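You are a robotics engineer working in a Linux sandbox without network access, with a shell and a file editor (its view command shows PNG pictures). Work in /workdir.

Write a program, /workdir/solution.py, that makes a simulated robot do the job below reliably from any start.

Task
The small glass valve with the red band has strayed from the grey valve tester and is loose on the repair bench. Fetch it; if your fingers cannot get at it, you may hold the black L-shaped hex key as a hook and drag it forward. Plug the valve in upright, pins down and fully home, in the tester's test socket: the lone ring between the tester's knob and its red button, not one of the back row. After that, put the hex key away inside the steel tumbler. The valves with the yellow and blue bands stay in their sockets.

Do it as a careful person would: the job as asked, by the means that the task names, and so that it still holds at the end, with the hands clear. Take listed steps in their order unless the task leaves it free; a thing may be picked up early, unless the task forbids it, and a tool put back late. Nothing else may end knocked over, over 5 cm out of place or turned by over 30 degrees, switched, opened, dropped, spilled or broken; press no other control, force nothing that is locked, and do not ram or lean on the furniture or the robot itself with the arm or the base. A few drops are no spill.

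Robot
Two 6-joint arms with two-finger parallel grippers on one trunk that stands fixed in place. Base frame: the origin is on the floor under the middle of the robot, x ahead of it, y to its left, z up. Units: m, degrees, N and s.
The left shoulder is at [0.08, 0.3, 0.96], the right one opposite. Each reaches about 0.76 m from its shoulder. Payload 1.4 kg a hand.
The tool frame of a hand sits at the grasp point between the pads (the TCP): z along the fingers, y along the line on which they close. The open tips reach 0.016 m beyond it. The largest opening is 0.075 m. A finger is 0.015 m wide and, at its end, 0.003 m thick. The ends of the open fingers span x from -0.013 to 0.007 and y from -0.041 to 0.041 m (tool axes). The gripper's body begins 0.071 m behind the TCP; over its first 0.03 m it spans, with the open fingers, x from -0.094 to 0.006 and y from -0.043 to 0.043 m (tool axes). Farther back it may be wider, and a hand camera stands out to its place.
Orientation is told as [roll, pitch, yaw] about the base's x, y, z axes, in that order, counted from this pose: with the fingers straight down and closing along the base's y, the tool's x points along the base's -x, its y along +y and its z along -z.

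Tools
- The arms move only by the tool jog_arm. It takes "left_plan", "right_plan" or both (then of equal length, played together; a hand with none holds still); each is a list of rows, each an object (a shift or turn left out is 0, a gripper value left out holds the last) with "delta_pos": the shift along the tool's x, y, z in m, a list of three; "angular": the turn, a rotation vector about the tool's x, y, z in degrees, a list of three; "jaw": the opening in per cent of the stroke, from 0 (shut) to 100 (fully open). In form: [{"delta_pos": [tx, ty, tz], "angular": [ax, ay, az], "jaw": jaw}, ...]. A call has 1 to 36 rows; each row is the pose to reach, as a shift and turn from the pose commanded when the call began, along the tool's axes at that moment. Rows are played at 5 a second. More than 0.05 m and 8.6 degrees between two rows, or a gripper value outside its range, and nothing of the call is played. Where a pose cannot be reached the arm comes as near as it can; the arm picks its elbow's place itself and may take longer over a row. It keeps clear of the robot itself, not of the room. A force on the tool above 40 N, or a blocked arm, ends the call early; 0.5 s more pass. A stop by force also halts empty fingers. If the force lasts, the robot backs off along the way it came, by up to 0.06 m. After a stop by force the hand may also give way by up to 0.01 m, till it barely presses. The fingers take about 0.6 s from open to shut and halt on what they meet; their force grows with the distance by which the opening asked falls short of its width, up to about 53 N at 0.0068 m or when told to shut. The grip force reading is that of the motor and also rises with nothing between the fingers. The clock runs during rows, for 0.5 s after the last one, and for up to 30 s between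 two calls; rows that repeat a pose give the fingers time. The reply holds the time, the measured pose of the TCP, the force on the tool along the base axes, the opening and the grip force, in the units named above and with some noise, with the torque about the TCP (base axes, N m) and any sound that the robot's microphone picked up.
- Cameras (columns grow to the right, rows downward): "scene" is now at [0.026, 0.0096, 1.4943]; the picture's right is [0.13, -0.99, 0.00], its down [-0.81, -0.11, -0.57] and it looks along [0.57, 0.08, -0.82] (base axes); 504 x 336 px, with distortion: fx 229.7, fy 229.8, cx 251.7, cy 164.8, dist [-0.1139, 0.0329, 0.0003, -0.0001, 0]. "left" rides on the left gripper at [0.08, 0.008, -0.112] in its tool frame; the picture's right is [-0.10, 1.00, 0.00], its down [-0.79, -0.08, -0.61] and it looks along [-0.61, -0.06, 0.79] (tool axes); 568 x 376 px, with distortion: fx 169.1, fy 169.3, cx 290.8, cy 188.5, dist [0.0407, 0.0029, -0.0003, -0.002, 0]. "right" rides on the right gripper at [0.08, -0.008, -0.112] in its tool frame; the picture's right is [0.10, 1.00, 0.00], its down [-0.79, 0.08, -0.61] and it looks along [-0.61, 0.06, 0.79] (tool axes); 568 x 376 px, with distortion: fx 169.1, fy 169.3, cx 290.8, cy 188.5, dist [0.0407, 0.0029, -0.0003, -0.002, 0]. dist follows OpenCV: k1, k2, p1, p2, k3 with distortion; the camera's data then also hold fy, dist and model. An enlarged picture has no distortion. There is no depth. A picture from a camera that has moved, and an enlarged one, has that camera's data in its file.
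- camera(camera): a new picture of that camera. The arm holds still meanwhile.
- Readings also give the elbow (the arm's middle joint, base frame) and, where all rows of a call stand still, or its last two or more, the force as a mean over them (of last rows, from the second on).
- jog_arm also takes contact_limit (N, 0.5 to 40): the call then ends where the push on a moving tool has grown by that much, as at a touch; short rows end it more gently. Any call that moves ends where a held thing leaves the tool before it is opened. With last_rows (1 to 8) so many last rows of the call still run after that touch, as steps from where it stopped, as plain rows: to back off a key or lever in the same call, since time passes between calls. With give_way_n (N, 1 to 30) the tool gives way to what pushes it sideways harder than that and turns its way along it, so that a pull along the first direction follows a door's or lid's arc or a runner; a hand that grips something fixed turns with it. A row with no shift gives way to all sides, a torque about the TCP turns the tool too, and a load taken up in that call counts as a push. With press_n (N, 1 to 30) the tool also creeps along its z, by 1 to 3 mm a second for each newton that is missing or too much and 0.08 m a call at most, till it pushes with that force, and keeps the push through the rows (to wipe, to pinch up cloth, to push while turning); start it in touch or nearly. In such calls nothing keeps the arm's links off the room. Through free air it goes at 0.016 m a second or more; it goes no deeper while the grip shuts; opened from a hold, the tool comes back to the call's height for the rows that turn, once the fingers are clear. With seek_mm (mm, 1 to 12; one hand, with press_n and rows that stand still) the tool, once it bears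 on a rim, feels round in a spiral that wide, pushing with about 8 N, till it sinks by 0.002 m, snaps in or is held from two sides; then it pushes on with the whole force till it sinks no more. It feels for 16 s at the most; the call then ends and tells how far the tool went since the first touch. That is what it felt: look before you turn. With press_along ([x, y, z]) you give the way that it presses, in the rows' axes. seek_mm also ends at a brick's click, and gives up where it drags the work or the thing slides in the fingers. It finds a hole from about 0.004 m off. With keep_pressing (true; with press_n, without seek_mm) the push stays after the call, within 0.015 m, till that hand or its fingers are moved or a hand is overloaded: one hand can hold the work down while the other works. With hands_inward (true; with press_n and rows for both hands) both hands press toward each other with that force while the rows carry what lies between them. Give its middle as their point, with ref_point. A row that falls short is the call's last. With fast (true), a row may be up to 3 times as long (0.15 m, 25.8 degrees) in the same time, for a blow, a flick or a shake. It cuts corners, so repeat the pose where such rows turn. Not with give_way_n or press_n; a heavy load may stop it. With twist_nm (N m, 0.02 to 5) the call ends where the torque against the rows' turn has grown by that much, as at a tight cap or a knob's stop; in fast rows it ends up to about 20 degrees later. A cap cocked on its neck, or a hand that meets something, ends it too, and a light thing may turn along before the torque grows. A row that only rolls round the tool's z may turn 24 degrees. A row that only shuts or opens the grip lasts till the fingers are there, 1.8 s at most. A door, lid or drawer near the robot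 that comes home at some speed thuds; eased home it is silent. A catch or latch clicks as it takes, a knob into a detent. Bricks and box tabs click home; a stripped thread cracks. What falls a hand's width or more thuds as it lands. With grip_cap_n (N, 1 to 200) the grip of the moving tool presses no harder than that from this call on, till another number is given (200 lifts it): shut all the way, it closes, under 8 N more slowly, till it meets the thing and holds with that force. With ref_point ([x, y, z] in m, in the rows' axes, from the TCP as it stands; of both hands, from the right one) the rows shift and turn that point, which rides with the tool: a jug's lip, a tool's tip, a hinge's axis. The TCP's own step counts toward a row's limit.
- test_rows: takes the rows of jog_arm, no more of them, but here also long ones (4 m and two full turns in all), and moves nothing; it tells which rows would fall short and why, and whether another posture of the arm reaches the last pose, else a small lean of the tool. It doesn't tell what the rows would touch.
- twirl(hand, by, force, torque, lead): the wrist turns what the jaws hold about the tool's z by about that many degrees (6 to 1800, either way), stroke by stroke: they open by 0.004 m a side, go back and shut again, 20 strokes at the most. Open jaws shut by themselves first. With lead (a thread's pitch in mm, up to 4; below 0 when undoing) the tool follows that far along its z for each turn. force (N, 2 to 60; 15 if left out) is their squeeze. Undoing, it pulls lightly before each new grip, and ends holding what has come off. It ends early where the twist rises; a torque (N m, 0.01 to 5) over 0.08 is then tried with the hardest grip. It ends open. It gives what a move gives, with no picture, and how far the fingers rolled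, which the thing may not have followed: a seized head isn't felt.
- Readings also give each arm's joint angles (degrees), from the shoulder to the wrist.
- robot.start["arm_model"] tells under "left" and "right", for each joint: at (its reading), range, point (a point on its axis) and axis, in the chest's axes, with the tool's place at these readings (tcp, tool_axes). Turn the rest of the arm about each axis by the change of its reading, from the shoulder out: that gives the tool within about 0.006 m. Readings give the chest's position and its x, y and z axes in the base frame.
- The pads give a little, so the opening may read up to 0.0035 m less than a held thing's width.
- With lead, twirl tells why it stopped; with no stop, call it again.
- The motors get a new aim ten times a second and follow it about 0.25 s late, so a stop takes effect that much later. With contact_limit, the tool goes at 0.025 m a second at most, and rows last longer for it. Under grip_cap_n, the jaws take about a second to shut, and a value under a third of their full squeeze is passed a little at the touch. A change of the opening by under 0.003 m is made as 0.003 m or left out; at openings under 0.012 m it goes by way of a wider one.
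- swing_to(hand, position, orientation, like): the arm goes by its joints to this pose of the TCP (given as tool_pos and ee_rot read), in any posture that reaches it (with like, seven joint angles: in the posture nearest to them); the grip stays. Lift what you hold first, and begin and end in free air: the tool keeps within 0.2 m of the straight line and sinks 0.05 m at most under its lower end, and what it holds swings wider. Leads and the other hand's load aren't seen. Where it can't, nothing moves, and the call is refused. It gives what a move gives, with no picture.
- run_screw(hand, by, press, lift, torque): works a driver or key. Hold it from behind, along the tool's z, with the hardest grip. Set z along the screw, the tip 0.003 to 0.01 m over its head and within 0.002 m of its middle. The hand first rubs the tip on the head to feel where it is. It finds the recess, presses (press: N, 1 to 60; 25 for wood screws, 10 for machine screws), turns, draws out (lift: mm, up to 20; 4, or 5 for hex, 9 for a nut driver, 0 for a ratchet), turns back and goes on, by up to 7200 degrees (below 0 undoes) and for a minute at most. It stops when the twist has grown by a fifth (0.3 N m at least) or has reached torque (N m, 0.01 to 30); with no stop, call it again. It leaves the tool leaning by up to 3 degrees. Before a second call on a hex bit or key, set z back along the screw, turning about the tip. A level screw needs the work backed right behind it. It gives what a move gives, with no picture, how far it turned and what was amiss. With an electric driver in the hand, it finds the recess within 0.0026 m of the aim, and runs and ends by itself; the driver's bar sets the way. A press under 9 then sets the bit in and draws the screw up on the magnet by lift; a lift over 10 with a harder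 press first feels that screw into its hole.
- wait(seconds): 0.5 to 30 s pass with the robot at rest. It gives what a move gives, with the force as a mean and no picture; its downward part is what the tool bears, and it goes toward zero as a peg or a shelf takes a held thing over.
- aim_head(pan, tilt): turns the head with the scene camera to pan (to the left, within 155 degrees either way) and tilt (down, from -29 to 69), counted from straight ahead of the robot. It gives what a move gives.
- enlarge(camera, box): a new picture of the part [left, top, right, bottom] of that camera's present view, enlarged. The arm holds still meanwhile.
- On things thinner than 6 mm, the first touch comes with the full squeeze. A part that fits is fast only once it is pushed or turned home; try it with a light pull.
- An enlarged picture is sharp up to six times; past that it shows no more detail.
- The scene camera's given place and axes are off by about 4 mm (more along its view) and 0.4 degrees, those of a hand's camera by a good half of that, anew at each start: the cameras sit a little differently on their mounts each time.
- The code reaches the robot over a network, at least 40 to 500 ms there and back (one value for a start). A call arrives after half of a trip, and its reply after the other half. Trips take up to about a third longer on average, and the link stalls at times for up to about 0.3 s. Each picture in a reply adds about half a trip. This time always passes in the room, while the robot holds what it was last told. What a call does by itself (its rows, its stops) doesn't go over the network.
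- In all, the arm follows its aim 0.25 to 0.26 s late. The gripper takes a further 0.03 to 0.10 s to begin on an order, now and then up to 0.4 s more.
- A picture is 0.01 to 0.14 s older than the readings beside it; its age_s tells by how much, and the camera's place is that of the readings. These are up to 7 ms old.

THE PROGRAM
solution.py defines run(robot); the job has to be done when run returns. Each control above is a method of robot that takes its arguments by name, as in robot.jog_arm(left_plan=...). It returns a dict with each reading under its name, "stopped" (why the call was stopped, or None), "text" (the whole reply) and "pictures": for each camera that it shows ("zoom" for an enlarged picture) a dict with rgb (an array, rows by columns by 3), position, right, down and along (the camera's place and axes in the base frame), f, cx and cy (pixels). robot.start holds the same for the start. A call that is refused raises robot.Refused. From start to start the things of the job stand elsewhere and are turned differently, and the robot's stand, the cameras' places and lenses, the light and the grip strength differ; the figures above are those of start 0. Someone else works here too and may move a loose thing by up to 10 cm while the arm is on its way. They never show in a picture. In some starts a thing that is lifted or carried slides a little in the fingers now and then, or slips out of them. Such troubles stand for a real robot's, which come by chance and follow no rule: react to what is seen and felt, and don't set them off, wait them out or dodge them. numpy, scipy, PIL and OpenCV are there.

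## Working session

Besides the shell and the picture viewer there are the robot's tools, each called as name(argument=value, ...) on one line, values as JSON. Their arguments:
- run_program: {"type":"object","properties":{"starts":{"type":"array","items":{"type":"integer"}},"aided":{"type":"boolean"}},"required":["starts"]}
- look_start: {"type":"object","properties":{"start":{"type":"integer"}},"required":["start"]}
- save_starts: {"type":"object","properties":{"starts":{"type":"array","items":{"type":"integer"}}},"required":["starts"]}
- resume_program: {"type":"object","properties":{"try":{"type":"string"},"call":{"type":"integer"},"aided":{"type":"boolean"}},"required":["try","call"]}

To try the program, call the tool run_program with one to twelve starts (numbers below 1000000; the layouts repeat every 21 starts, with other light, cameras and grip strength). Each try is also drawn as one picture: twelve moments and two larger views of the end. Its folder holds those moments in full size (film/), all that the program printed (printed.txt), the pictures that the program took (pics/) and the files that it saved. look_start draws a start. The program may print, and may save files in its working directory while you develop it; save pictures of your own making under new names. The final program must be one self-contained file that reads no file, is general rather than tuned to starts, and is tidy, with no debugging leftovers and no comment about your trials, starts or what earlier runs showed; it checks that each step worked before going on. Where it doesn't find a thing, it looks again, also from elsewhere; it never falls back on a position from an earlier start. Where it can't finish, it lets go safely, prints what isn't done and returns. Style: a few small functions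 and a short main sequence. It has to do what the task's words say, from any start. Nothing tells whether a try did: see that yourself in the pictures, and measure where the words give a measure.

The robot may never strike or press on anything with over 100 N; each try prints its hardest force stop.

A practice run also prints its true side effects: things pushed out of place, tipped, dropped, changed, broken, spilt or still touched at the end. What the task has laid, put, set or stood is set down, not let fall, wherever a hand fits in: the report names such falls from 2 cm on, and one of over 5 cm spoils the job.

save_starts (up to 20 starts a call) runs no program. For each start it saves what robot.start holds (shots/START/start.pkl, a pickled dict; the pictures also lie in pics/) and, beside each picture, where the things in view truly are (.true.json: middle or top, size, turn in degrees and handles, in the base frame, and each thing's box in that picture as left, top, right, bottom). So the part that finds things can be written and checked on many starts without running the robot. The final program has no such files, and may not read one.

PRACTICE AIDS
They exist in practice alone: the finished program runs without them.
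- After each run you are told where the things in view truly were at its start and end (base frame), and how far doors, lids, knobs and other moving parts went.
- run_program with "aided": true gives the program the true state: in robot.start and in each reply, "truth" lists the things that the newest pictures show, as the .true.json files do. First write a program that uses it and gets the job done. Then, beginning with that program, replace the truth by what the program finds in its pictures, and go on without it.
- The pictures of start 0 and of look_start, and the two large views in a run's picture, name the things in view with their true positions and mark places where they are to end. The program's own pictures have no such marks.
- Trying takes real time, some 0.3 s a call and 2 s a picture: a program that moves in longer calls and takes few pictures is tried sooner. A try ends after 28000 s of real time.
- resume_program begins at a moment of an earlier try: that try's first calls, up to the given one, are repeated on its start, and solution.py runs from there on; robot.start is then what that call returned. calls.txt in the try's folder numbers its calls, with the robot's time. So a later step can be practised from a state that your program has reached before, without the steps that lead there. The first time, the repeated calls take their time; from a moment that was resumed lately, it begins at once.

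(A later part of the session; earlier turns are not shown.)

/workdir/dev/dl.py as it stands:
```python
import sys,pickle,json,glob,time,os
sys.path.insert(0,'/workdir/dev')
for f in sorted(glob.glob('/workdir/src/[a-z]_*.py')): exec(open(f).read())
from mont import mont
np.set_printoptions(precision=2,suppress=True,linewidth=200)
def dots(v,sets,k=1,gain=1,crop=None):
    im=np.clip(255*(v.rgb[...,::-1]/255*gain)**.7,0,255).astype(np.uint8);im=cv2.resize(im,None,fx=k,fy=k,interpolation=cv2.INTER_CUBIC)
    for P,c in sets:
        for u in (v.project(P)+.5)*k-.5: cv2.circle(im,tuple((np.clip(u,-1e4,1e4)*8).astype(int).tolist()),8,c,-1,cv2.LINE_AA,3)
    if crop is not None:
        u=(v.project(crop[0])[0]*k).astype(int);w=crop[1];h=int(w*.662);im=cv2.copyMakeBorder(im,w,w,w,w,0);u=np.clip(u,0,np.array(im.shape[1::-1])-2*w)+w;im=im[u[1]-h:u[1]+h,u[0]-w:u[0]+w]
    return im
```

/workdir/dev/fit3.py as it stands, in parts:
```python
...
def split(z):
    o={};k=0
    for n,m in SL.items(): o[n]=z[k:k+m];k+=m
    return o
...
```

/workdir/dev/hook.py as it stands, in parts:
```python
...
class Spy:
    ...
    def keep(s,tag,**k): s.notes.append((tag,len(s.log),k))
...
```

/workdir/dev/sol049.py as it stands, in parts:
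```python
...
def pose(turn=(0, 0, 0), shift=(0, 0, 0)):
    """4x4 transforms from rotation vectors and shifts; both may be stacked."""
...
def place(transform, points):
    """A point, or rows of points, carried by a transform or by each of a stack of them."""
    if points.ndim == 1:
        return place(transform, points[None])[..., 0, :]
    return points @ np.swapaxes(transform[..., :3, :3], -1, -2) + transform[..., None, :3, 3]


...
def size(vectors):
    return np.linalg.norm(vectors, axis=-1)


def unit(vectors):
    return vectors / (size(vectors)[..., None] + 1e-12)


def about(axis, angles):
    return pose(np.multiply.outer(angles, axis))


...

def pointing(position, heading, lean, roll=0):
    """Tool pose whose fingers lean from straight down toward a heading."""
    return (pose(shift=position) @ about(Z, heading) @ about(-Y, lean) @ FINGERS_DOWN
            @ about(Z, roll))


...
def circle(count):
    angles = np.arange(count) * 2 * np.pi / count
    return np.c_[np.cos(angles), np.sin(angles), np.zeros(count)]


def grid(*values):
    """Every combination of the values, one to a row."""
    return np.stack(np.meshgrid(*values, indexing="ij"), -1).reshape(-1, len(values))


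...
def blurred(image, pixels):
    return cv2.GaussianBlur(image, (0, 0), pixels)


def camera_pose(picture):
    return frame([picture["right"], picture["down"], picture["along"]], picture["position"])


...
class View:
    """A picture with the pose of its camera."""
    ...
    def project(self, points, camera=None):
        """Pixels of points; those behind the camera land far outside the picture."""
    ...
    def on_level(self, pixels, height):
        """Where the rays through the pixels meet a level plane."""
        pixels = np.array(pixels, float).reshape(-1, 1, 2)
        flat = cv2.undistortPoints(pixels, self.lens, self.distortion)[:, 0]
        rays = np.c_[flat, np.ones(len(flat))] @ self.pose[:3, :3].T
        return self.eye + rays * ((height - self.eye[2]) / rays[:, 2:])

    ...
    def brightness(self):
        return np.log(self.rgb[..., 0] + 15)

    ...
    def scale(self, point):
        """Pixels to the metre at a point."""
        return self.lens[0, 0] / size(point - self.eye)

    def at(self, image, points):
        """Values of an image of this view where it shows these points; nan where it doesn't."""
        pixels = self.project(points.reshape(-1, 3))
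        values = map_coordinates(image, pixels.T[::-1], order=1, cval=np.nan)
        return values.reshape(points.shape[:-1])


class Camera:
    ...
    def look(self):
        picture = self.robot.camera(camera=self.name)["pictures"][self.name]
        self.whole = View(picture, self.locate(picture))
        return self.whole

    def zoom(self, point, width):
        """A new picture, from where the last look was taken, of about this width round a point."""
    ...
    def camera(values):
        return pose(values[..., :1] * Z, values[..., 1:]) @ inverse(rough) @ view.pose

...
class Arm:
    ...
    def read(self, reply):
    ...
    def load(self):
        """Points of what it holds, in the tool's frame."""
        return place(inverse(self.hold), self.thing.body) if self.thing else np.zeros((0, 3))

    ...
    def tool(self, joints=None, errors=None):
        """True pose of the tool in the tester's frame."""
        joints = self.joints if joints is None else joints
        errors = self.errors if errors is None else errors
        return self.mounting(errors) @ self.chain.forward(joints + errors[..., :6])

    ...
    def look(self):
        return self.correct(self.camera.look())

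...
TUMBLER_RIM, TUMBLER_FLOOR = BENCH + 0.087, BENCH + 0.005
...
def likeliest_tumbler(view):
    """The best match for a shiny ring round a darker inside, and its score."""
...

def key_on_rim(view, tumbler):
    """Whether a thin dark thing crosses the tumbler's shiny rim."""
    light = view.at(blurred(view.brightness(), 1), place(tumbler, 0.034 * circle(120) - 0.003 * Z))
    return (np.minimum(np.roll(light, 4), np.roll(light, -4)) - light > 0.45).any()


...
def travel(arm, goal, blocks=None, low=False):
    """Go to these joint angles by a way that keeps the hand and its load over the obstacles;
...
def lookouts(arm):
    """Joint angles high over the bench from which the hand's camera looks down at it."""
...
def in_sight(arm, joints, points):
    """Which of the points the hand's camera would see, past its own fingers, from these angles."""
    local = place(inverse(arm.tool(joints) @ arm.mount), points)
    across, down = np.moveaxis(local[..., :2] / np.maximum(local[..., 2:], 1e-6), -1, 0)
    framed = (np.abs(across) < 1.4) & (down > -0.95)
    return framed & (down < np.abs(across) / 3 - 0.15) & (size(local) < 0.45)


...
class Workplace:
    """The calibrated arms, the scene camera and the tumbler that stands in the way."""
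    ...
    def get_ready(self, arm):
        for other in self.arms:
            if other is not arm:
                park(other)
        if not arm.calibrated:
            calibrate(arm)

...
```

View /workdir/dev/m221.png

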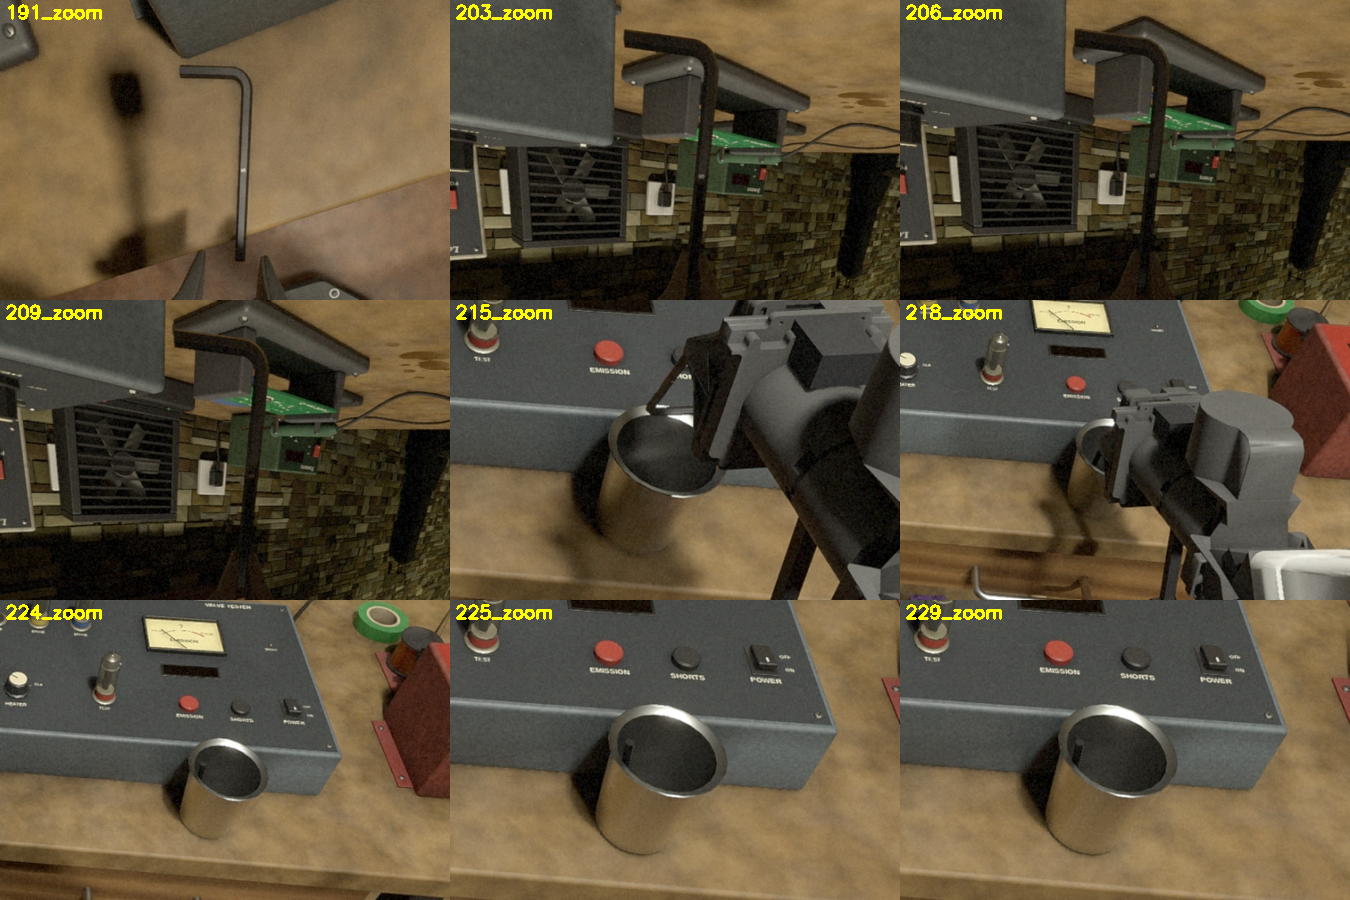

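```bash
cd /workdir; python3 - <<'EOF'
import cv2,numpy as np,glob,json,os
P=np.array([0.527,-0.252,0.88])
rows=[]
for f in glob.glob('runs/050_start221/pics/*_right.json')+glob.glob('runs/050_start221/pics/*_left.json'):
    n=int(os.path.basename(f).split('_')[0])
    if n<230 or n>340: continue
    c=json.load(open(f)); d=P-np.array(c['position'])
    loc=np.array([d@np.array(c[k]) for k in('right','down','along')])
    if loc[2]<0.05: continue
    px=loc[:2]/loc[2]*c['f']+[c['cx'],c['cy']]
    if 50<px[0]<518 and 50<px[1]<326: rows.append((d[2]/np.linalg.norm(d),f,px,np.linalg.norm(d)))
rows.sort(key=lambda r:r[0])
t=[]
for s,f,px,dist in rows[:3]:
    im=cv2.imread(f.replace('.json','.png')); x,y=px.astype(int)
    im=cv2.resize(im[y-50:y+50,x-50:x+50],(330,330),interpolation=cv2.INTER_CUBIC)
    im=np.clip(255*(im/255.)**0.55,0,255).astype(np.uint8); cv2.putText(im,os.path.basename(f),(5,18),0,0.6,(0,255,255),2); t.append(im)
im=cv2.imread('runs/050_start221/pics/225_zoom.png'); h,w=im.shape[:2]; print(h,w)
s=int(h*0.22); im=cv2.resize(im[h//2-s:h//2+s,w//2-s:w//2+s],(330,330),interpolation=cv2.INTER_CUBIC)
t.append(np.clip(255*(im/255.)**0.55,0,255).astype(np.uint8))
cv2.imwrite('dev/m221b.png',np.hstack(t))
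EOF
sed -n 1,40p dev/t49.py; cat dev/x2.py | head -50; cat dev/hook.py | head -70
```

```text
332 504
# rim notch with/without key: t49.py RUNGLOB...
exec(open('/workdir/dev/vw.py').read())
Arm.correct=lambda s,v:v
def notch(view,t):
    ring=place(t,.034*circle(120)-.003*Z);light=view.at(blurred(view.brightness(),1),ring)
    return np.nan_to_num(np.minimum(np.roll(light,4),np.roll(light,-4))-light).max()
o=[]
for d in sorted(sum((glob.glob(f'/workdir/runs/{g}') for g in sys.argv[1:]),[])):
    if not os.path.exists(d+'/log.pkl'): continue
    vs=[(i,v,tr) for i,tag,v,tr,a in walk(d) if tag=='scene*' and 'tumbler' in tr]
    c=vs[0][2]['tumbler'][0];ok=lambda v:v.shows(v.project(c+.045*Z+.05*circle(4))).all()
    E=[v for i,v,tr in vs if ok(v)][:3];K=[v for i,v,tr in vs[-5:] if ok(v) and 'key' in tr and size((tr['key'][0]-c)[:2])<.025]
    t=max((likeliest_tumbler(v) for v in E),key=lambda r:r[1])[0]
    if K: o.append('%s %.2f/%.2f'%(d[-3:],max(notch(v,t) for v in E),notch(K[-1],t)))
print(' | '.join(o))
# key only, with extra hand pictures of the held key and of the tumbler afterwards
def snap(arm,tag):
    if arm.thing is not KEY: return
    w=arm.camera.look();v=arm.camera.zoom(place(arm.tool(),np.array([0.06,0,0.04])),0.2)
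    arm.robot.keep(tag,side=arm.side,tool=arm.tool(),hold=arm.hold.copy(),whole=w.pose,zoom=v.pose,base=arm.base,opening=arm.opening)
_upend=upend
def upend(work,arm):
    snap(arm,'lifted');_upend(work,arm);snap(arm,'upended');work.holder=arm
_moved=tumbler_has_moved
def tumbler_has_moved(work):
    snap(work.holder,'over');return _moved(work)
_check=check_stowed
def check_stowed(work):
    arm=work.holder;work.scene.look();v=work.scene.zoom(work.tumbler[:3,3],0.2)
    arm.robot.keep('scene',tumbler=work.tumbler,zoom=v.pose)
    joints=lookouts(arm);eyes=(arm.tool(joints)@arm.mount)[:,:3,3]
    ok=in_sight(arm,joints,place(work.tumbler,0.05*circle(4))).all(-1)
    travel(arm,joints[np.argmax(unit(eyes-work.tumbler[:3,3])[:,2]*ok)]);arm.look()
    v=arm.camera.zoom(work.tumbler[:3,3],0.2);arm.robot.keep('above',tumbler=work.tumbler,zoom=v.pose)
    park(arm);_check(work)
def experiment(robot):
    persist(stow_key,Workplace(robot))

# ---- dev only
import pickle, time
np.set_printoptions(precision=2,suppress=True,linewidth=220)
class Spy:
    def __init__(s,r): s.r=r;s.log=[];s.start=r.start;s.Refused=r.Refused;s.notes=[];s.truth=r.start.get('truth')
    def __getattr__(s,n):
        def f(**k):
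            r=getattr(s.r,n)(**k);s.log.append((n,k,r));s.last=r
            if r.get('truth'): s.truth=r['truth']
            return r
        return f
    def keep(s,tag,**k): s.notes.append((tag,len(s.log),k))
    def save(s): pickle.dump((s.start,s.log,s.notes),open('log.pkl','wb'))
experiment=main=run
def run(robot):
    spy=Spy(robot)
    try: experiment(spy)
    finally: spy.save()
```

View /workdir/dev/m221b.png

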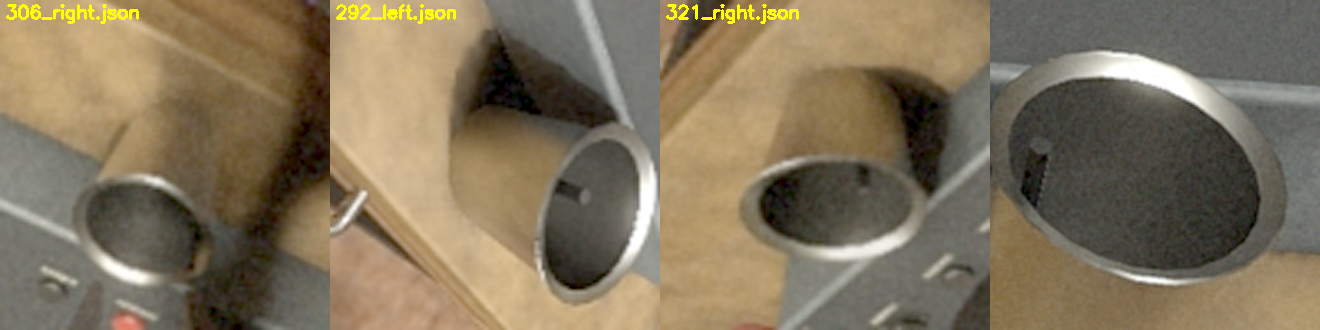

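```bash
cd /workdir; cat dev/vw.py | head -40; cat > dev/t58.py <<'EOF'
# collects scene close-ups centred on the tumbler: first (empty) and last of each run
import glob,os,json,pickle,sys
src=''.join(open(f).read() for f in sorted(glob.glob('/workdir/src/[a-z]_*.py')));exec(src)
from multiprocessing import Pool
def load(f):
    c=json.load(open(f));c['rgb']=cv2.imread(f.replace('.json','.png'))[...,::-1]
    if c['position'][2]<1.4 or c['f']<900: return None
    p=camera_pose(c);v=View(c,p);h,w=c['rgb'].shape[:2]
    m=v.on_level([w/2,h/2],0.82+0.087)[0]
    v=View(c,pose(shift=np.array([-0.125,0,TUMBLER_RIM])-m)@p)
    t,s=likeliest_tumbler(v)
    return (v.picture,v.pose,t) if s>0.55 and size(t[:2,3]-[-0.125,0])<0.02 else None
def one(d):
    fs=sorted(glob.glob(d+'/pics/*_zoom.json'),key=lambda f:int(os.path.basename(f).split('_')[0]))
    first=next((r for r in map(load,fs[:12]) if r),None)
    last=load(fs[-1]) if not d.endswith('050_start221') else load(d+'/pics/225_zoom.json')
    return os.path.basename(d),first,last
ds=sorted(d for g in('03[6-9]','04[0189]','050') for d in glob.glob(f'/workdir/runs/{g}_*') if os.path.isdir(d+'/pics'))
with Pool(8) as p: out=p.map(one,ds)
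pickle.dump(out,open('/workdir/dev/mouths.pkl','wb'));print(len(out),sum(o[1] is not None for o in out),sum(o[2] is not None for o in out))
EOF
OMP_NUM_THREADS=1 timeout 560 python3 dev/t58.py
```

```text
# walk(run): every picture of a logged run as (call, cam, View, truth dict, arm), with the current src
exec(open('/workdir/dev/dl.py').read())
class _R: pass
def truth_frame(start,log):
    al=[t for r in [start]+[l[2] for l in log] for t in r.get('truth') or []]
    g=lambda n:next((np.array(t['centre']) for t in al if t['name']==n),None)
    so,kn=g('valve tester test socket'),g('heater voltage knob')
    if so is None or kn is None:
        v0=next(t for t in al if t['name']=='banded valve' and t['centre'][2]<.86);return pose(v0['yaw']*Z,v0['centre'])@pose(shift=[-.074,-.26,.037])
    return pose(np.round((bearing(kn-so)-90)/5)*5*Z,[so[0],so[1],.89])
def eat(S,r,truth,i):
    for t in r.get('truth') or []:
        c=place(inverse(S),np.array([t['centre']]))[0]
        n={'banded valve':'valve','hex key':'key','steel tumbler':'tumbler'}.get(t['name'])
        if n is None or(n=='valve' and abs(c[0]-.115)<.002 and abs(c[2]-.028)<.002 and min(abs(c[1]-.07),abs(c[1]-.02))<.002):continue
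        truth[n]=(c,dict(t,yaw=t['yaw']-bearing(S[:3,0])),i)
def walk(d,state=None):
    d=glob.glob(f'/workdir/runs/*{d}')[0] if '/' not in d else d
    start,log,_=pickle.load(open(d+'/log.pkl','rb'));r=_R();r.start=start
    if state: r.start,A,base,S=pickle.load(open(f'/workdir/dev/{state}.pkl','rb'))
    else: S=truth_frame(start,log);base=None
    arms={s:Arm(r,s) for s in('left','right')};truth={};eat(S,start,truth,0)
    if state:
        for s,a in arms.items(): a.base=base;a.__dict__.update(A.get(s,{}))
    for i,(n,k,rep) in enumerate(log):
        eat(S,rep,truth,i+1)
        if n not in('camera','enlarge'):
            for a in arms.values(): a.read(rep)
            continue
        cam=k['camera'];p=rep['pictures'][cam if n=='camera' else 'zoom'];tag=cam+('*' if n=='enlarge' else '')
        if cam=='scene':
            if base is None:
                if n=='camera': rough=guess_tester(View(p,camera_pose(p)));continue
                T=locate_tester(View(p,camera_pose(p)),rough)
                if T is None: continue
                base=inverse(T)
                for a in arms.values(): a.base=base
            yield i+1,tag,View(p,base@camera_pose(p)),dict(truth),None
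        else:
            a=arms[cam];v=View(p,a.camera.locate(p))
82 82 29
```

```bash
cd /workdir; sed -i 's/last=load(fs\[-1\]) if/last=next((r for r in map(load,fs[:-9:-1]) if r),None) if/' dev/t58.py; OMP_NUM_THREADS=1 timeout 560 python3 dev/t58.py; cat > dev/t59.py <<'EOF'
import glob,pickle
src=''.join(open(f).read() for f in sorted(glob.glob('/workdir/src/[a-z]_*.py')));exec(src)
out=pickle.load(open('/workdir/dev/mouths.pkl','rb'))
def rim(view,t):
    light=view.at(blurred(view.brightness(),1),place(t,.034*circle(120)-.003*Z))
    return np.nan_to_num(np.minimum(np.roll(light,4),np.roll(light,-4))-light).max()
def mouth(view,t,R=0.026,L=0.005,S=0.0045):
    spots=grid(*[np.arange(-0.03,0.031,0.001)]*2,[-0.004]);spots=spots[size(spots[:,:2])<R]
    bars=t@pose(shift=spots)[:,None]@about(Z,np.arange(0,180,15))
    light=view.at(blurred(view.brightness(),1),place(bars.reshape(-1,4,4),grid([-S,0,S],np.linspace(-L,L,5),[0]))).reshape(-1,3,5)
    return np.nan_to_num(np.minimum(light[:,0],light[:,2])-light[:,1]).mean(-1).max()
if __name__=='__main__':
  for kw in({},dict(L=0.008),dict(R=0.029),dict(S=0.004,L=0.004)):
    E=[(mouth(View(*f[:2]),f[2],**kw),n) for n,f,l in out if f]
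    K=[(mouth(View(*l[:2]),l[2],**kw),rim(View(*l[:2]),l[2]),n) for n,f,l in out if l]
    print(kw,'empty top',[(round(a,2),n[:3]+n[-4:]) for a,n in sorted(E)[-4:]],'med',np.median([e[0] for e in E]).round(2))
    print('   key low',[(round(a,2),round(b,2),n[:3]+n[-4:]) for a,b,n in sorted(K)[:8]],'med',np.median([e[0] for e in K]).round(2),'221',[round(k[0],2) for k in K if k[2].endswith('221')])
EOF
timeout 500 python3 dev/t59.py | sed 's/np.float[0-9]*//g'
```

```text
82 82 73
{} empty top [((0.11), '036t149'), ((0.11), '041t149'), ((0.11), '048t149'), ((0.12), '037t149')] med 0.07
   key low [((0.06), (0.09), '039t183'), ((0.06), (0.08), '040t208'), ((0.07), (0.42), '040t201'), ((0.08), (0.14), '038t180'), ((0.08), (0.08), '040t206'), ((0.09), (0.14), '038t178'), ((0.1), (0.09), '040t204'), ((0.1), (0.21), '036t145')] med 0.29 221 [(0.33)]
{'L': 0.008} empty top [((0.12), '041t149'), ((0.12), '036t149'), ((0.12), '048t149'), ((0.12), '037t149')] med 0.07
   key low [((0.06), (0.09), '039t183'), ((0.07), (0.08), '040t208'), ((0.07), (0.14), '038t180'), ((0.08), (0.42), '040t201'), ((0.09), (0.08), '040t206'), ((0.09), (0.09), '040t204'), ((0.09), (0.28), '040t202'), ((0.09), (0.19), '039t182')] med 0.36 221 [(0.33)]
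{'R': 0.029} empty top [((0.18), '050t229'), ((0.18), '049t220'), ((0.19), '049t211'), ((0.27), '036t158')] med 0.12
   key low [((0.1), (0.08), '040t208'), ((0.1), (0.08), '040t206'), ((0.1), (0.09), '039t183'), ((0.1), (0.42), '040t201'), ((0.12), (0.21), '036t145'), ((0.12), (0.06), '039t185'), ((0.13), (0.2), '036t149'), ((0.14), (0.2), '039t187')] med 0.48 221 [(0.6)]
{'S': 0.004, 'L': 0.004} empty top [((0.11), '048t149'), ((0.11), '040t209'), ((0.11), '037t149'), ((0.12), '050t221')] med 0.06
   key low [((0.05), (0.09), '039t183'), ((0.05), (0.42), '040t201'), ((0.06), (0.08), '040t208'), ((0.07), (0.14), '038t180'), ((0.07), (0.08), '040t206'), ((0.09), (0.09), '040t204'), ((0.09), (0.14), '038t178'), ((0.09), (0.21), '036t145')] med 0.27 221 [(0.31)]
```

```bash
cd /workdir; cat > dev/t60.py <<'EOF'
exec(open('/workdir/dev/t59.py').read().split("if __name__")[0])
K=[(mouth(View(*l[:2]),l[2],L=0.006),n) for n,f,l in out if l and (rim(View(*l[:2]),l[2])>.45 or n.endswith('221'))]
print(len(K),np.sort([k[0] for k in K]).round(2))
tiles=[]
for d in sorted(glob.glob('/workdir/runs/041_*')):
    start,log,notes=pickle.load(open(d+'/log.pkl','rb'))
    for tag,i,k in notes:
        if tag=='above':
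            v=View(log[i-1][2]['pictures']['zoom'],k['zoom']);t,s=likeliest_tumbler(v)
            print(d[-3:],'ring %.2f'%s,'off',(1000*(t-k['tumbler'])[:2,3]).round(),'steep %.2f'%unit(v.eye-t[:3,3])[2],'px/mm %.1f'%(v.scale(t[:3,3])/1000),'rim %.2f mouth %.2f'%(rim(v,t),mouth(v,t,L=0.006)))
            c=v.project(t[:3,3])[0].astype(int);im=np.pad(v.rgb,((200,200),(200,200),(0,0)))[c[1]+70:c[1]+330,c[0]+70:c[0]+330]
            tiles.append(255*(im[...,::-1]/255)**.6)
while len(tiles)%4: tiles.append(tiles[0]*0)
cv2.imwrite('/workdir/dev/above.png',np.vstack([np.hstack(tiles[i:i+4]) for i in range(0,len(tiles),4)]))
EOF
timeout 500 python3 dev/t60.py
```

```text
44 [0.22 0.22 0.23 0.24 0.25 0.25 0.27 0.28 0.29 0.3  0.3  0.31 0.32 0.32
 0.32 0.33 0.33 0.34 0.34 0.34 0.34 0.34 0.34 0.35 0.35 0.36 0.36 0.36
 0.37 0.37 0.37 0.37 0.38 0.39 0.39 0.4  0.4  0.41 0.43 0.47 0.47 0.54
 0.55 0.57]
116 ring 0.61 off [ 0. -1.] steep 0.64 px/mm 2.9 rim 1.59 mouth 0.45
121 ring 0.58 off [-1. -2.] steep 0.81 px/mm 2.9 rim 1.03 mouth 0.57
130 ring 0.77 off [-2. -3.] steep 0.94 px/mm 2.9 rim 0.74 mouth 0.30
149 ring 0.63 off [ 0. -2.] steep 0.92 px/mm 2.9 rim 1.07 mouth 0.51
184 ring 0.62 off [-1. -1.] steep 0.80 px/mm 2.9 rim 1.81 mouth 0.45
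202 ring 0.70 off [-1. -1.] steep 0.76 px/mm 2.9 rim 0.80 mouth 0.53
205 ring 0.59 off [-0. -2.] steep 0.81 px/mm 2.9 rim 1.69 mouth 0.71
207 ring 0.51 off [ 1. -5.] steep 0.71 px/mm 2.9 rim 1.39 mouth 0.40[ WARN:0@3.662] global loadsave.cpp:1063 imwrite_ Unsupported depth image for selected encoder is fallbacked to CV_8U.
```

View /workdir/dev/above.png

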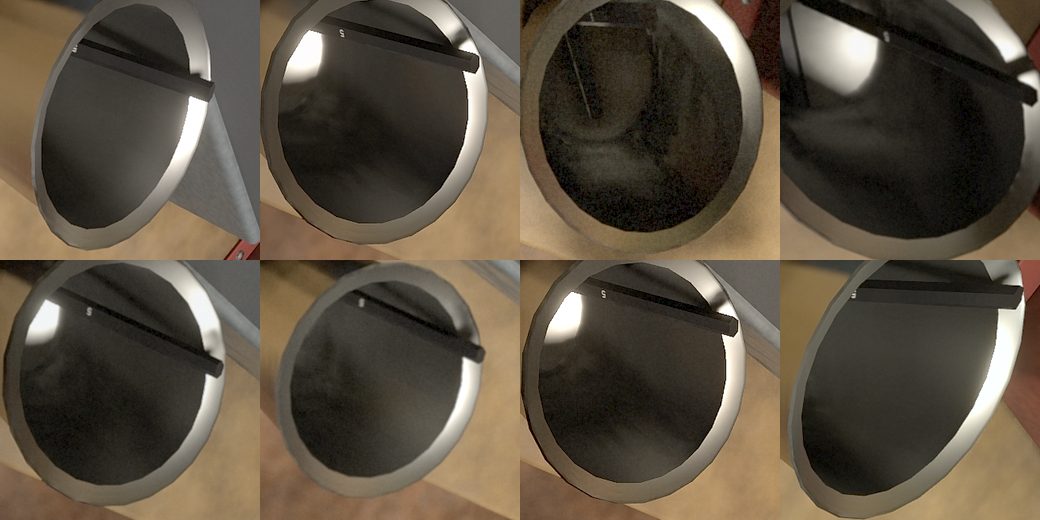

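```bash
cd /workdir; python3 - <<'EOF'
import re
p='src/d_find.py';s=open(p).read()
old=s[s.index('def key_on_rim'):]
new='''def key_in_tumbler(view, tumbler):
    """Whether a thin dark bar crosses the tumbler's shiny rim, or shows inside its mouth."""
    light = blurred(view.brightness(), 0.0005 * view.scale(tumbler[:3, 3]))
    rim = view.at(light, place(tumbler, 0.034 * circle(120) - 0.003 * Z))
    notches = np.minimum(np.roll(rim, 4), np.roll(rim, -4)) - rim
    spots = grid(*[np.arange(-0.026, 0.027, 0.001)] * 2, [-0.004])
    bars = tumbler @ pose(shift=spots[size(spots) < 0.0263, None]) @ about(Z, range(0, 180, 15))
    probes = place(bars, grid([-0.0045, 0, 0.0045], np.linspace(-0.006, 0.006, 5), [0]))
    one, middle, other = np.split(view.at(light, probes), 3, -1)
    return (notches > 0.45).any() or ((np.minimum(one, other) - middle).mean(-1) > 0.17).any()
'''
open(p,'w').write(s.replace(old,new+('\n' if old.endswith('\n\n') else '')))
EOF
cat > dev/x6.py <<'EOF'
# hand views into the (empty) tumbler
def experiment(robot):
    work=Workplace(robot)
    for arm in work.arms:
        work.get_ready(arm)
        joints=lookouts(arm);eyes=(arm.tool(joints)@arm.mount)[:,:3,3]
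        ok=in_sight(arm,joints,place(work.tumbler,0.05*circle(4))).all(-1)
        steep=unit(eyes-work.tumbler[:3,3])[:,2]*ok
        for level in (1,0.8,0.68):
            if not ok.any(): break
            travel(arm,joints[np.argmin(np.abs(steep-level))]);arm.look()
            v=arm.camera.zoom(work.tumbler[:3,3],0.2);robot.keep('above',tumbler=work.tumbler,zoom=v.pose,side=arm.side)
EOF
dev/build.sh dev/x6.py; tail -3 src/d_find.py | cat -A | cut -c1-60
```

```text
    one, middle, other = np.split(view.at(light, probes), 3,
    return (notches > 0.45).any() or ((np.minimum(one, other
$
```

run_program(starts=[221,130,218,211], aided=true)

```text
start 221: the program ran to its end; ended at 106 s after 56 calls; force stops 0; side effects: none; picture: runs/051_start221/film.png
truly, at the start (base frame, m): banded valve middle [0.7, 0.12, 0.853], turned 0.0 degrees; valve tester test socket middle [0.626, -0.14, 0.892], turned -90.0 degrees; hex key middle [0.502, 0.075, 0.822], turned 68.0 degrees; steel tumbler middle [0.527, -0.252, 0.864], turned 139.0 degrees; shorts test button middle [0.621, -0.285, 0.894], slid to -0.0 (shut 0.0, open 0.003); valve tester power switch middle [0.626, -0.34, 0.896], turned to -7.0 degrees (shut -7.0, open 7.0); emission test button middle [0.621, -0.23, 0.894], slid to -0.0 (shut 0.0, open 0.003); small parts drawer middle [0.636, 0.3, 0.716], slid to 0.0 (shut 0.0, open 0.3); string drawer middle [0.636, -0.2, 0.716], slid to 0.0 (shut 0.0, open 0.3); pickup winder crank middle [0.548, -0.57, 0.895], turned to 0.0 degrees (shut 0.0, open 360.0); iron cord middle [0.667, 0.472, 0.826]; turns counter reset button middle [0.608, -0.54, 0.944], slid to -0.0 (shut 0.0, open 0.003); heater voltage knob middle [0.626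, -0.045, 0.899], turned to 0.0 degrees (shut 0.0, open 120.0); soldering iron middle [0.781, 0.33, 0.863], turned -90.0 degrees; soldering iron stand middle [0.756, 0.33, 0.846], turned -90.0 degrees; solder reel middle [0.766, 0.22, 0.834], turned 0.0 degrees
truly, at the end (base frame, m): banded valve middle [0.7, 0.12, 0.853], turned 0.0 degrees; valve tester test socket middle [0.626, -0.14, 0.892], turned -90.0 degrees; hex key middle [0.502, 0.075, 0.822], turned 68.0 degrees; steel tumbler middle [0.527, -0.252, 0.864], turned 139.0 degrees; emission test button middle [0.621, -0.23, 0.894], slid to -0.0 (shut 0.0, open 0.003); shorts test button middle [0.621, -0.285, 0.894], slid to -0.0 (shut 0.0, open 0.003); valve tester power switch middle [0.626, -0.34, 0.896], turned to -7.0 degrees (shut -7.0, open 7.0); heater voltage knob middle [0.626, -0.045, 0.899], turned to 0.0 degrees (shut 0.0, open 120.0); emission meter needle middle [0.724, -0.227, 0.894], turned to -0.0 degrees (shut 0.0, open 80.0); banded valve middle [0.741, -0.12, 0.918], turned -90.0 degrees; pickup winder crank middle [0.548, -0.57, 0.895], turned to 0.0 degrees (shut 0.0, open 360.0); banded valve middle [0.741, -0.07, 0.918], turned -90.0 degrees; string drawer middle [0.636, -0.2, 0.716], slid to 0.0 (shut 0.0, open 0.3); pickup bobbin middle [0.716, -0.54, 0.895], turned to 0.0 degrees (shut 0.0, open 360.0)
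truly, parts that move: shorts test button slides from 0 (shut) to 3 (open) mm: -0 at the start, -0 to -0 on the way, -0 at the end; valve tester power switch turns from -7 (shut) to 7 (open) degrees: -7 at the start, -7 to -7 on the way, -7 at the end; emission test button slides from 0 (shut) to 3 (open) mm: -0 at the start, -0 to -0 on the way, -0 at the end; small parts drawer slides from 0 (shut) to 300 (open) mm: 0 at the start, 0 to 0 on the way, 0 at the end; string drawer slides from 0 (shut) to 300 (open) mm: 0 at the start, 0 to 0 on the way, 0 at the end; pickup winder crank turns from 0 (shut) to 360 (open) degrees: 0 at the start, 0 to 0 on the way, 0 at the end; turns counter reset button slides from 0 (shut) to 3 (open) mm: -0 at the start, -0 to -0 on the way, -0 at the end; heater voltage knob turns from 0 (shut) to 120 (open) degrees: 0 at the start, 0 to 0 on the way, 0 at the end

start 130: the program ran to its end; ended at 60 s after 31 calls; force stops 0; side effects: none; picture: runs/051_start130/film.png
truly, at the start (base frame, m): banded valve middle [0.269, 0.792, 0.853], turned 45.0 degrees; hex key middle [0.141, 0.653, 0.822], turned 123.0 degrees; steel tumbler middle [0.553, 0.294, 0.864], turned 57.0 degrees; shorts test button middle [0.499, 0.45, 0.894], slid to -0.0 (shut 0.0, open 0.003); emission test button middle [0.46, 0.489, 0.894], slid to -0.0 (shut 0.0, open 0.003); pickup winder crank middle [0.649, 0.196, 0.895], turned to 0.0 degrees (shut 0.0, open 360.0); string drawer middle [0.45, 0.521, 0.716], slid to 0.0 (shut 0.0, open 0.3); emission meter needle middle [0.531, 0.563, 0.894], turned to -0.0 degrees (shut 0.0, open 80.0)
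truly, at the end (base frame, m): steel tumbler middle [0.553, 0.294, 0.864], turned 57.0 degrees; valve tester power switch middle [0.542, 0.414, 0.896], turned to -7.0 degrees (shut -7.0, open 7.0); turns counter reset button middle [0.67, 0.26, 0.944], slid to -0.0 (shut 0.0, open 0.003); pickup winder crank middle [0.649, 0.196, 0.895], turned to 0.0 degrees (shut 0.0, open 360.0); pickup bobbin middle [0.747, 0.337, 0.895], turned to 0.0 degrees (shut 0.0, open 360.0); crimping lever middle [0.813, 0.105, 1.007], turned to -50.0 degrees (shut -50.0, open 3.0); string drawer middle [0.45, 0.521, 0.716], slid to 0.0 (shut 0.0, open 0.3)
truly, parts that move: shorts test button slides from 0 (shut) to 3 (open) mm: -0 at the start, -0 to -0 on the way, -0 at the end; emission test button slides from 0 (shut) to 3 (open) mm: -0 at the start, -0 to -0 on the way, -0 at the end; pickup winder crank turns from 0 (shut) to 360 (open) degrees: 0 at the start, 0 to 0 on the way, 0 at the end; string drawer slides from 0 (shut) to 300 (open) mm: 0 at the start, 0 to 0 on the way, 0 at the end; emission meter needle turns from 0 (shut) to 80 (open) degrees: -0 at the start, -0 to -0 on the way, -0 at the end; crimping lever turns from -50 (shut) to 3 (open) degrees: -50 at the start, -50 to -50 on the way, -50 at the end; dummy load switch turns from -7 (shut) to 7 (open) degrees: -7 at the start, -7 to -7 on the way, -7 at the end; heater voltage knob turns from 0 (shut) to 120 (open) degrees: 0 at the start, 0 to 0 on the way, 0 at the end

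start 218: the program ran to its end; ended at 115 s after 58 calls; force stops 0; side effects: none; picture: runs/051_start218/film.png
truly, at the start (base frame, m): banded valve middle [0.7, 0.37, 0.853], turned 0.0 degrees; valve tester test socket middle [0.626, 0.11, 0.892], turned -90.0 degrees; hex key middle [0.525, 0.423, 0.822], turned -16.0 degrees; steel tumbler middle [0.534, -0.186, 0.864], turned -45.0 degrees; pickup winder crank middle [0.548, -0.32, 0.895], turned to 0.0 degrees (shut 0.0, open 360.0); turns counter reset button middle [0.608, -0.29, 0.944], slid to -0.0 (shut 0.0, open 0.003); heater voltage knob middle [0.626, 0.205, 0.899], turned to 0.0 degrees (shut 0.0, open 120.0); crimping lever middle [0.599, -0.5, 1.007], turned to -50.0 degrees (shut -50.0, open 3.0); valve tester power switch middle [0.626, -0.09, 0.896], turned to -7.0 degrees (shut -7.0, open 7.0); pickup bobbin middle [0.716, -0.29, 0.895], turned to 0.0 degrees (shut 0.0, open 360.0); waxing sponge middle [0.536, -0.62, 0.836]; shorts test button middle [0.621, -0.035, 0.894], slid to -0.0 (shut 0.0, open 0.003); emission test button middle [0.621, 0.02, 0.894], slid to -0.0 (shut 0.0, open 0.003); banded valve middle [0.741, 0.18, 0.918], turned -90.0 degrees; banded valve middle [0.741, 0.13, 0.918], turned -90.0 degrees; small parts drawer middle [0.636, 0.55, 0.716], slid to 0.0 (shut 0.0, open 0.3)
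truly, at the end (base frame, m): banded valve middle [0.7, 0.37, 0.853], turned 0.0 degrees; valve tester test socket middle [0.626, 0.11, 0.892], turned -90.0 degrees; hex key middle [0.525, 0.423, 0.822], turned -16.0 degrees; steel tumbler middle [0.534, -0.186, 0.864], turned -45.0 degrees; turns counter reset button middle [0.608, -0.29, 0.944], slid to -0.0 (shut 0.0, open 0.003); pickup winder crank middle [0.548, -0.32, 0.895], turned to 0.0 degrees (shut 0.0, open 360.0); valve tester power switch middle [0.626, -0.09, 0.896], turned to -7.0 degrees (shut -7.0, open 7.0); shorts test button middle [0.621, -0.035, 0.894], slid to -0.0 (shut 0.0, open 0.003); pickup bobbin middle [0.716, -0.29, 0.895], turned to 0.0 degrees (shut 0.0, open 360.0); emission test button middle [0.621, 0.02, 0.894], slid to -0.0 (shut 0.0, open 0.003); crimping lever middle [0.599, -0.5, 1.007], turned to -50.0 degrees (shut -50.0, open 3.0); banded valve middle [0.741, 0.13, 0.918], turned -90.0 degrees; string drawer middle [0.636, 0.05, 0.716], slid to 0.0 (shut 0.0, open 0.3); dummy load switch middle [0.9, -0.085, 0.952], turned to -7.0 degrees (shut -7.0, open 7.0); heater voltage knob middle [0.626, 0.205, 0.899], turned to 0.0 degrees (shut 0.0, open 120.0)
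truly, parts that move: pickup winder crank turns from 0 (shut) to 360 (open) degrees: 0 at the start, 0 to 0 on the way, 0 at the end; turns counter reset button slides from 0 (shut) to 3 (open) mm: -0 at the start, -0 to -0 on the way, -0 at the end; heater voltage knob turns from 0 (shut) to 120 (open) degrees: 0 at the start, 0 to 0 on the way, 0 at the end; crimping lever turns from -50 (shut) to 3 (open) degrees: -50 at the start, -50 to -50 on the way, -50 at the end; valve tester power switch turns from -7 (shut) to 7 (open) degrees: -7 at the start, -7 to -7 on the way, -7 at the end; pickup bobbin turns from 0 (shut) to 360 (open) degrees: 0 at the start, 0 to 0 on the way, 0 at the end; shorts test button slides from 0 (shut) to 3 (open) mm: -0 at the start, -0 to -0 on the way, -0 at the end; emission test button slides from 0 (shut) to 3 (open) mm: -0 at the start, -0 to -0 on the way, -0 at the end

start 211: the program ran to its end; ended at 110 s after 55 calls; force stops 0; side effects: none; picture: runs/051_start211/film.png
truly, at the start (base frame, m): banded valve middle [0.7, 0.32, 0.853], turned 0.0 degrees; valve tester test socket middle [0.626, 0.06, 0.892], turned -90.0 degrees; hex key middle [0.53, 0.216, 0.822], turned 105.0 degrees; steel tumbler middle [0.527, -0.068, 0.864], turned -15.0 degrees; heater voltage knob middle [0.626, 0.155, 0.899], turned to 0.0 degrees (shut 0.0, open 120.0); valve tester power switch middle [0.626, -0.14, 0.896], turned to -7.0 degrees (shut -7.0, open 7.0); shorts test button middle [0.621, -0.085, 0.894], slid to -0.0 (shut 0.0, open 0.003); pickup bobbin middle [0.716, -0.34, 0.895], turned to 0.0 degrees (shut 0.0, open 360.0); crimping lever middle [0.599, -0.55, 1.007], turned to -50.0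 degrees (shut -50.0, open 3.0); emission test button middle [0.621, -0.03, 0.894], slid to -0.0 (shut 0.0, open 0.003); small parts drawer middle [0.636, 0.5, 0.716], slid to 0.0 (shut 0.0, open 0.3); banded valve middle [0.741, 0.13, 0.918], turned -90.0 degrees; waxing sponge middle [0.536, -0.67, 0.836]; banded valve middle [0.741, 0.08, 0.918], turned -90.0 degrees; soldering iron middle [0.781, 0.53, 0.863], turned -90.0 degrees; string drawer middle [0.636, 0.0, 0.716], slid to 0.0 (shut 0.0, open 0.3)
truly, at the end (base frame, m): banded valve middle [0.7, 0.32, 0.853], turned 0.0 degrees; valve tester test socket middle [0.626, 0.06, 0.892], turned -90.0 degrees; hex key middle [0.53, 0.216, 0.822], turned 105.0 degrees; steel tumbler middle [0.527, -0.068, 0.864], turned -15.0 degrees; valve tester power switch middle [0.626, -0.14, 0.896], turned to -7.0 degrees (shut -7.0, open 7.0); shorts test button middle [0.621, -0.085, 0.894], slid to -0.0 (shut 0.0, open 0.003); emission test button middle [0.621, -0.03, 0.894], slid to -0.0 (shut 0.0, open 0.003); turns counter reset button middle [0.608, -0.34, 0.944], slid to -0.0 (shut 0.0, open 0.003); pickup winder crank middle [0.548, -0.37, 0.895], turned to 0.0 degrees (shut 0.0, open 360.0); pickup bobbin middle [0.716, -0.34, 0.895], turned to 0.0 degrees (shut 0.0, open 360.0); banded valve middle [0.741, 0.08, 0.918], turned -90.0 degrees; heater voltage knob middle [0.626, 0.155, 0.899], turned to 0.0 degrees (shut 0.0, open 120.0); string drawer middle [0.636, 0.0, 0.716], slid to 0.0 (shut 0.0, open 0.3); banded valve middle [0.741, 0.13, 0.918], turned -90.0 degrees; dummy load switch middle [0.9, -0.135, 0.952], turned to -7.0 degrees (shut -7.0, open 7.0); crimping lever middle [0.599, -0.55, 1.007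], turned to -50.0 degrees (shut -50.0, open 3.0)
truly, parts that move: heater voltage knob turns from 0 (shut) to 120 (open) degrees: 0 at the start, 0 to 0 on the way, 0 at the end; valve tester power switch turns from -7 (shut) to 7 (open) degrees: -7 at the start, -7 to -7 on the way, -7 at the end; shorts test button slides from 0 (shut) to 3 (open) mm: -0 at the start, -0 to -0 on the way, -0 at the end; pickup bobbin turns from 0 (shut) to 360 (open) degrees: 0 at the start, 0 to 0 on the way, 0 at the end; crimping lever turns from -50 (shut) to 3 (open) degrees: -50 at the start, -50 to -50 on the way, -50 at the end; emission test button slides from 0 (shut) to 3 (open) mm: -0 at the start, -0 to -0 on the way, -0 at the end; small parts drawer slides from 0 (shut) to 300 (open) mm: 0 at the start, 0 to 0 on the way, 0 at the end; string drawer slides from 0 (shut) to 300 (open) mm: 0 at the start, 0 to 0 on the way, 0 at the end
```

```bash
cd /workdir; cat > dev/t61.py <<'EOF'
import glob,pickle
src=''.join(open(f).read() for f in sorted(glob.glob('/workdir/src/[a-z]_*.py')))
exec(src)
f=src[src.index('def key_in_tumbler'):];f=f[:f.index('\n\n\n')].replace('key_in_tumbler','scores')
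f=f[:f.rindex('    return')]+'    return np.nanmax(notches),np.nanmax((np.minimum(one, other) - middle).mean(-1))';exec(f)
out=pickle.load(open('/workdir/dev/mouths.pkl','rb'))
E=np.array([scores(View(*f[:2]),f[2]) for n,f,l in out if f]);print('scene empty max',E.max(0).round(2),len(E))
K=np.array([scores(View(*l[:2]),l[2]) for n,f,l in out if l and n[:3] in('041','048','049','050')]);print('scene key min',np.sort(K,0)[:3].T.round(2),len(K))
for g in('041','051'):
  o=[]
  for d in sorted(glob.glob(f'/workdir/runs/{g}_*')):
    start,log,notes=pickle.load(open(d+'/log.pkl','rb'))
    for tag,i,k in notes:
        if tag=='above':
            v=View(log[i-1][2]['pictures']['zoom'],k['zoom']);t,s=likeliest_tumbler(v)
            o.append('%s st%.2f ring%.2f off%.0f rim%.2f in%.2f'%(d[-3:],unit(v.eye-t[:3,3])[2],s,1000*size((t-k['tumbler'])[:2,3]),*scores(v,t)))
  print(g);print('\n'.join(' | '.join(o[i:i+3]) for i in range(0,len(o),3)))
EOF
timeout 500 python3 dev/t61.py
```

```text
Traceback (most recent call last):
  File "/workdir/dev/t61.py", line 7, in <module>
    E=np.array([scores(View(*f[:2]),f[2]) for n,f,l in out if f]);print('scene empty max',E.max(0).round(2),len(E))
                                                                                          ~~~~~~~~~~~~~~^^^
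numpy._core._exceptions._UFuncOutputCastingError: Cannot cast ufunc 'multiply' output from dtype('float64') to dtype('bool') with casting rule 'same_kind'
```

```bash
cd /workdir; python3 - <<'EOF'
import glob
fs=sorted(glob.glob('src/[a-z]_*.py'))
for i,p in enumerate(fs):
    s=open(p).read().strip('\n')
    open(p,'w').write(s+('\n' if i==len(fs)-1 else '\n\n\n'))
EOF
cat src/[a-z]_*.py | diff - dev/sol049.py | grep -c '^[<>]'; timeout 500 python3 dev/t61.py
```

```text
14
scene empty max [0.22 0.12] 82
scene key min [[0.28 0.72 0.81]
 [0.21 0.23 0.23]] 36
041
116 st0.64 ring0.61 off1 rim1.57 in0.45 | 121 st0.81 ring0.58 off2 rim1.02 in0.54 | 130 st0.94 ring0.77 off3 rim0.77 in0.28
149 st0.92 ring0.63 off2 rim1.06 in0.46 | 184 st0.80 ring0.62 off2 rim1.74 in0.40 | 202 st0.76 ring0.70 off1 rim0.78 in0.51
205 st0.81 ring0.59 off2 rim1.68 in0.67 | 207 st0.71 ring0.51 off5 rim1.39 in0.42
051
130 st0.94 ring0.78 off2 rim0.05 in0.37 | 130 st0.79 ring0.73 off2 rim0.87 in0.32 | 130 st0.68 ring0.83 off2 rim0.08 in0.08
211 st0.88 ring0.35 off7 rim0.57 in0.27 | 211 st0.80 ring0.51 off3 rim0.21 in0.20 | 211 st0.67 ring0.73 off2 rim0.08 in0.07
211 st0.92 ring0.52 off0 rim0.16 in0.21 | 211 st0.80 ring0.56 off2 rim0.12 in0.18 | 211 st0.67 ring0.74 off1 rim0.12 in0.07
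218 st0.70 ring0.55 off7 rim0.11 in0.05 | 218 st0.70 ring0.53 off7 rim0.08 in0.06 | 218 st0.68 ring0.51 off10 rim0.15 in0.12
218 st0.94 ring0.40 off2 rim0.08 in0.52 | 218 st0.79 ring0.57 off1 rim0.23 in0.22 | 218 st0.67 ring0.66 off2 rim0.21 in0.17
221 st0.64 ring0.69 off2 rim0.09 in0.14 | 221 st0.64 ring0.70 off2 rim0.11 in0.17 | 221 st0.64 ring0.71 off2 rim0.10 in0.15
221 st0.95 ring0.38 off2 rim0.08 in0.37 | 221 st0.80 ring0.75 off1 rim0.24 in0.17 | 221 st0.67 ring0.78 off1 rim0.13 in0.09
```

```bash
cd /workdir; sed -i 's/key_on_rim/key_in_tumbler/' src/g_job.py; dev/build.sh; cp solution.py dev/sol052.py; diff solution.py dev/sol049.py | head -40; for r in 048_start141 036_start160 ; do timeout 250 python3 dev/rp.py $r 2>&1 | sed -n '/plan key/,$p' | grep -v -E "^[0-9]+ (tum|body|cal) " | cut -c1-150 | head -16; done
```

```text
891,900c891,894
< def key_in_tumbler(view, tumbler):
<     """Whether a thin dark bar crosses the tumbler's shiny rim, or shows inside its mouth."""
<     light = blurred(view.brightness(), 0.0005 * view.scale(tumbler[:3, 3]))
<     rim = view.at(light, place(tumbler, 0.034 * circle(120) - 0.003 * Z))
<     notches = np.minimum(np.roll(rim, 4), np.roll(rim, -4)) - rim
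<     spots = grid(*[np.arange(-0.026, 0.027, 0.001)] * 2, [-0.004])
<     bars = tumbler @ pose(shift=spots[size(spots) < 0.0263, None]) @ about(Z, range(0, 180, 15))
<     probes = place(bars, grid([-0.0045, 0, 0.0045], np.linspace(-0.006, 0.006, 5), [0]))
<     one, middle, other = np.split(view.at(light, probes), 3, -1)
<     return (notches > 0.45).any() or ((np.minimum(one, other) - middle).mean(-1) > 0.17).any()
---
> def key_on_rim(view, tumbler):
>     """Whether a thin dark thing crosses the tumbler's shiny rim."""
>     light = view.at(blurred(view.brightness(), 1), place(tumbler, 0.034 * circle(120) - 0.003 * Z))
>     return (np.minimum(np.roll(light, 4), np.roll(light, -4)) - light > 0.45).any()
1453c1447
<     if not key_in_tumbler(work.close_up, work.tumbler):
---
>     if not key_on_rim(work.close_up, work.tumbler):
66 plan key left hold 106 [-126.5  204. ]
70 confirm key [-113.3  206.4  -67.5]
75 touch [1.2 0.6 3.2] tips 3.2
76 grip 4.4 [-113.4  206.1  -67.5]
77   moved key [-111  207  -45] yaw145 tilt3
77 grip 4.4 [-112.7  206.4  -43.2]
78   moved key [-109  241  -44] yaw-92 tilt3
79   moved key [-108  242  -55] yaw-92 tilt2
80   moved key [-105  244  -59] yaw-91 tilt2
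81   moved key [-109  245  -67] yaw-91 tilt1
82 touch [-0.2 -0.5  0.6] tips 3.5
87 key 1.20 [-109.  243.  -68.] [-109  245  -68] yaw-91 tilt0
88 key 1.20 [-110.  243.  -68.] [-109  245  -68] yaw-91 tilt0
88 plan key left hold 16 None
92 confirm key [-113.2  245.5  -67.5]
93   moved key [-75 307 -68] yaw-94 tilt0
67 plan key left hold 124 [-72.7 281.6]
71 confirm key [-107.6  109.6  -67.5]
76 touch [ 0.2 -0.4  1.4] tips 1.4
77 grip 4.1 [-108.4  109.2  -67.6]
78   moved key [-109  106  -10] yaw-68 tilt6
78 grip 4.1 [-109.3  109.2   -9.7]
79   moved key [-109  250  -37] yaw60 tilt3
80   moved key [-107  249  -54] yaw60 tilt2
81   moved key [-106  251  -60] yaw60 tilt1
82   moved key [-108  252  -67] yaw60 tilt0
83 touch [0.4 0.1 0.4] tips 1.8
88 key 1.20 [-110.  250.  -68.] [-108  252  -68] yaw60 tilt0
89 key 1.20 [-112.  250.  -68.] [-108  252  -68] yaw60 tilt0
89 plan key left hold 16 None
94 confirm key [-111.4  250.   -67.5]
96   moved key [-88 339 -68] yaw61 tilt0
```

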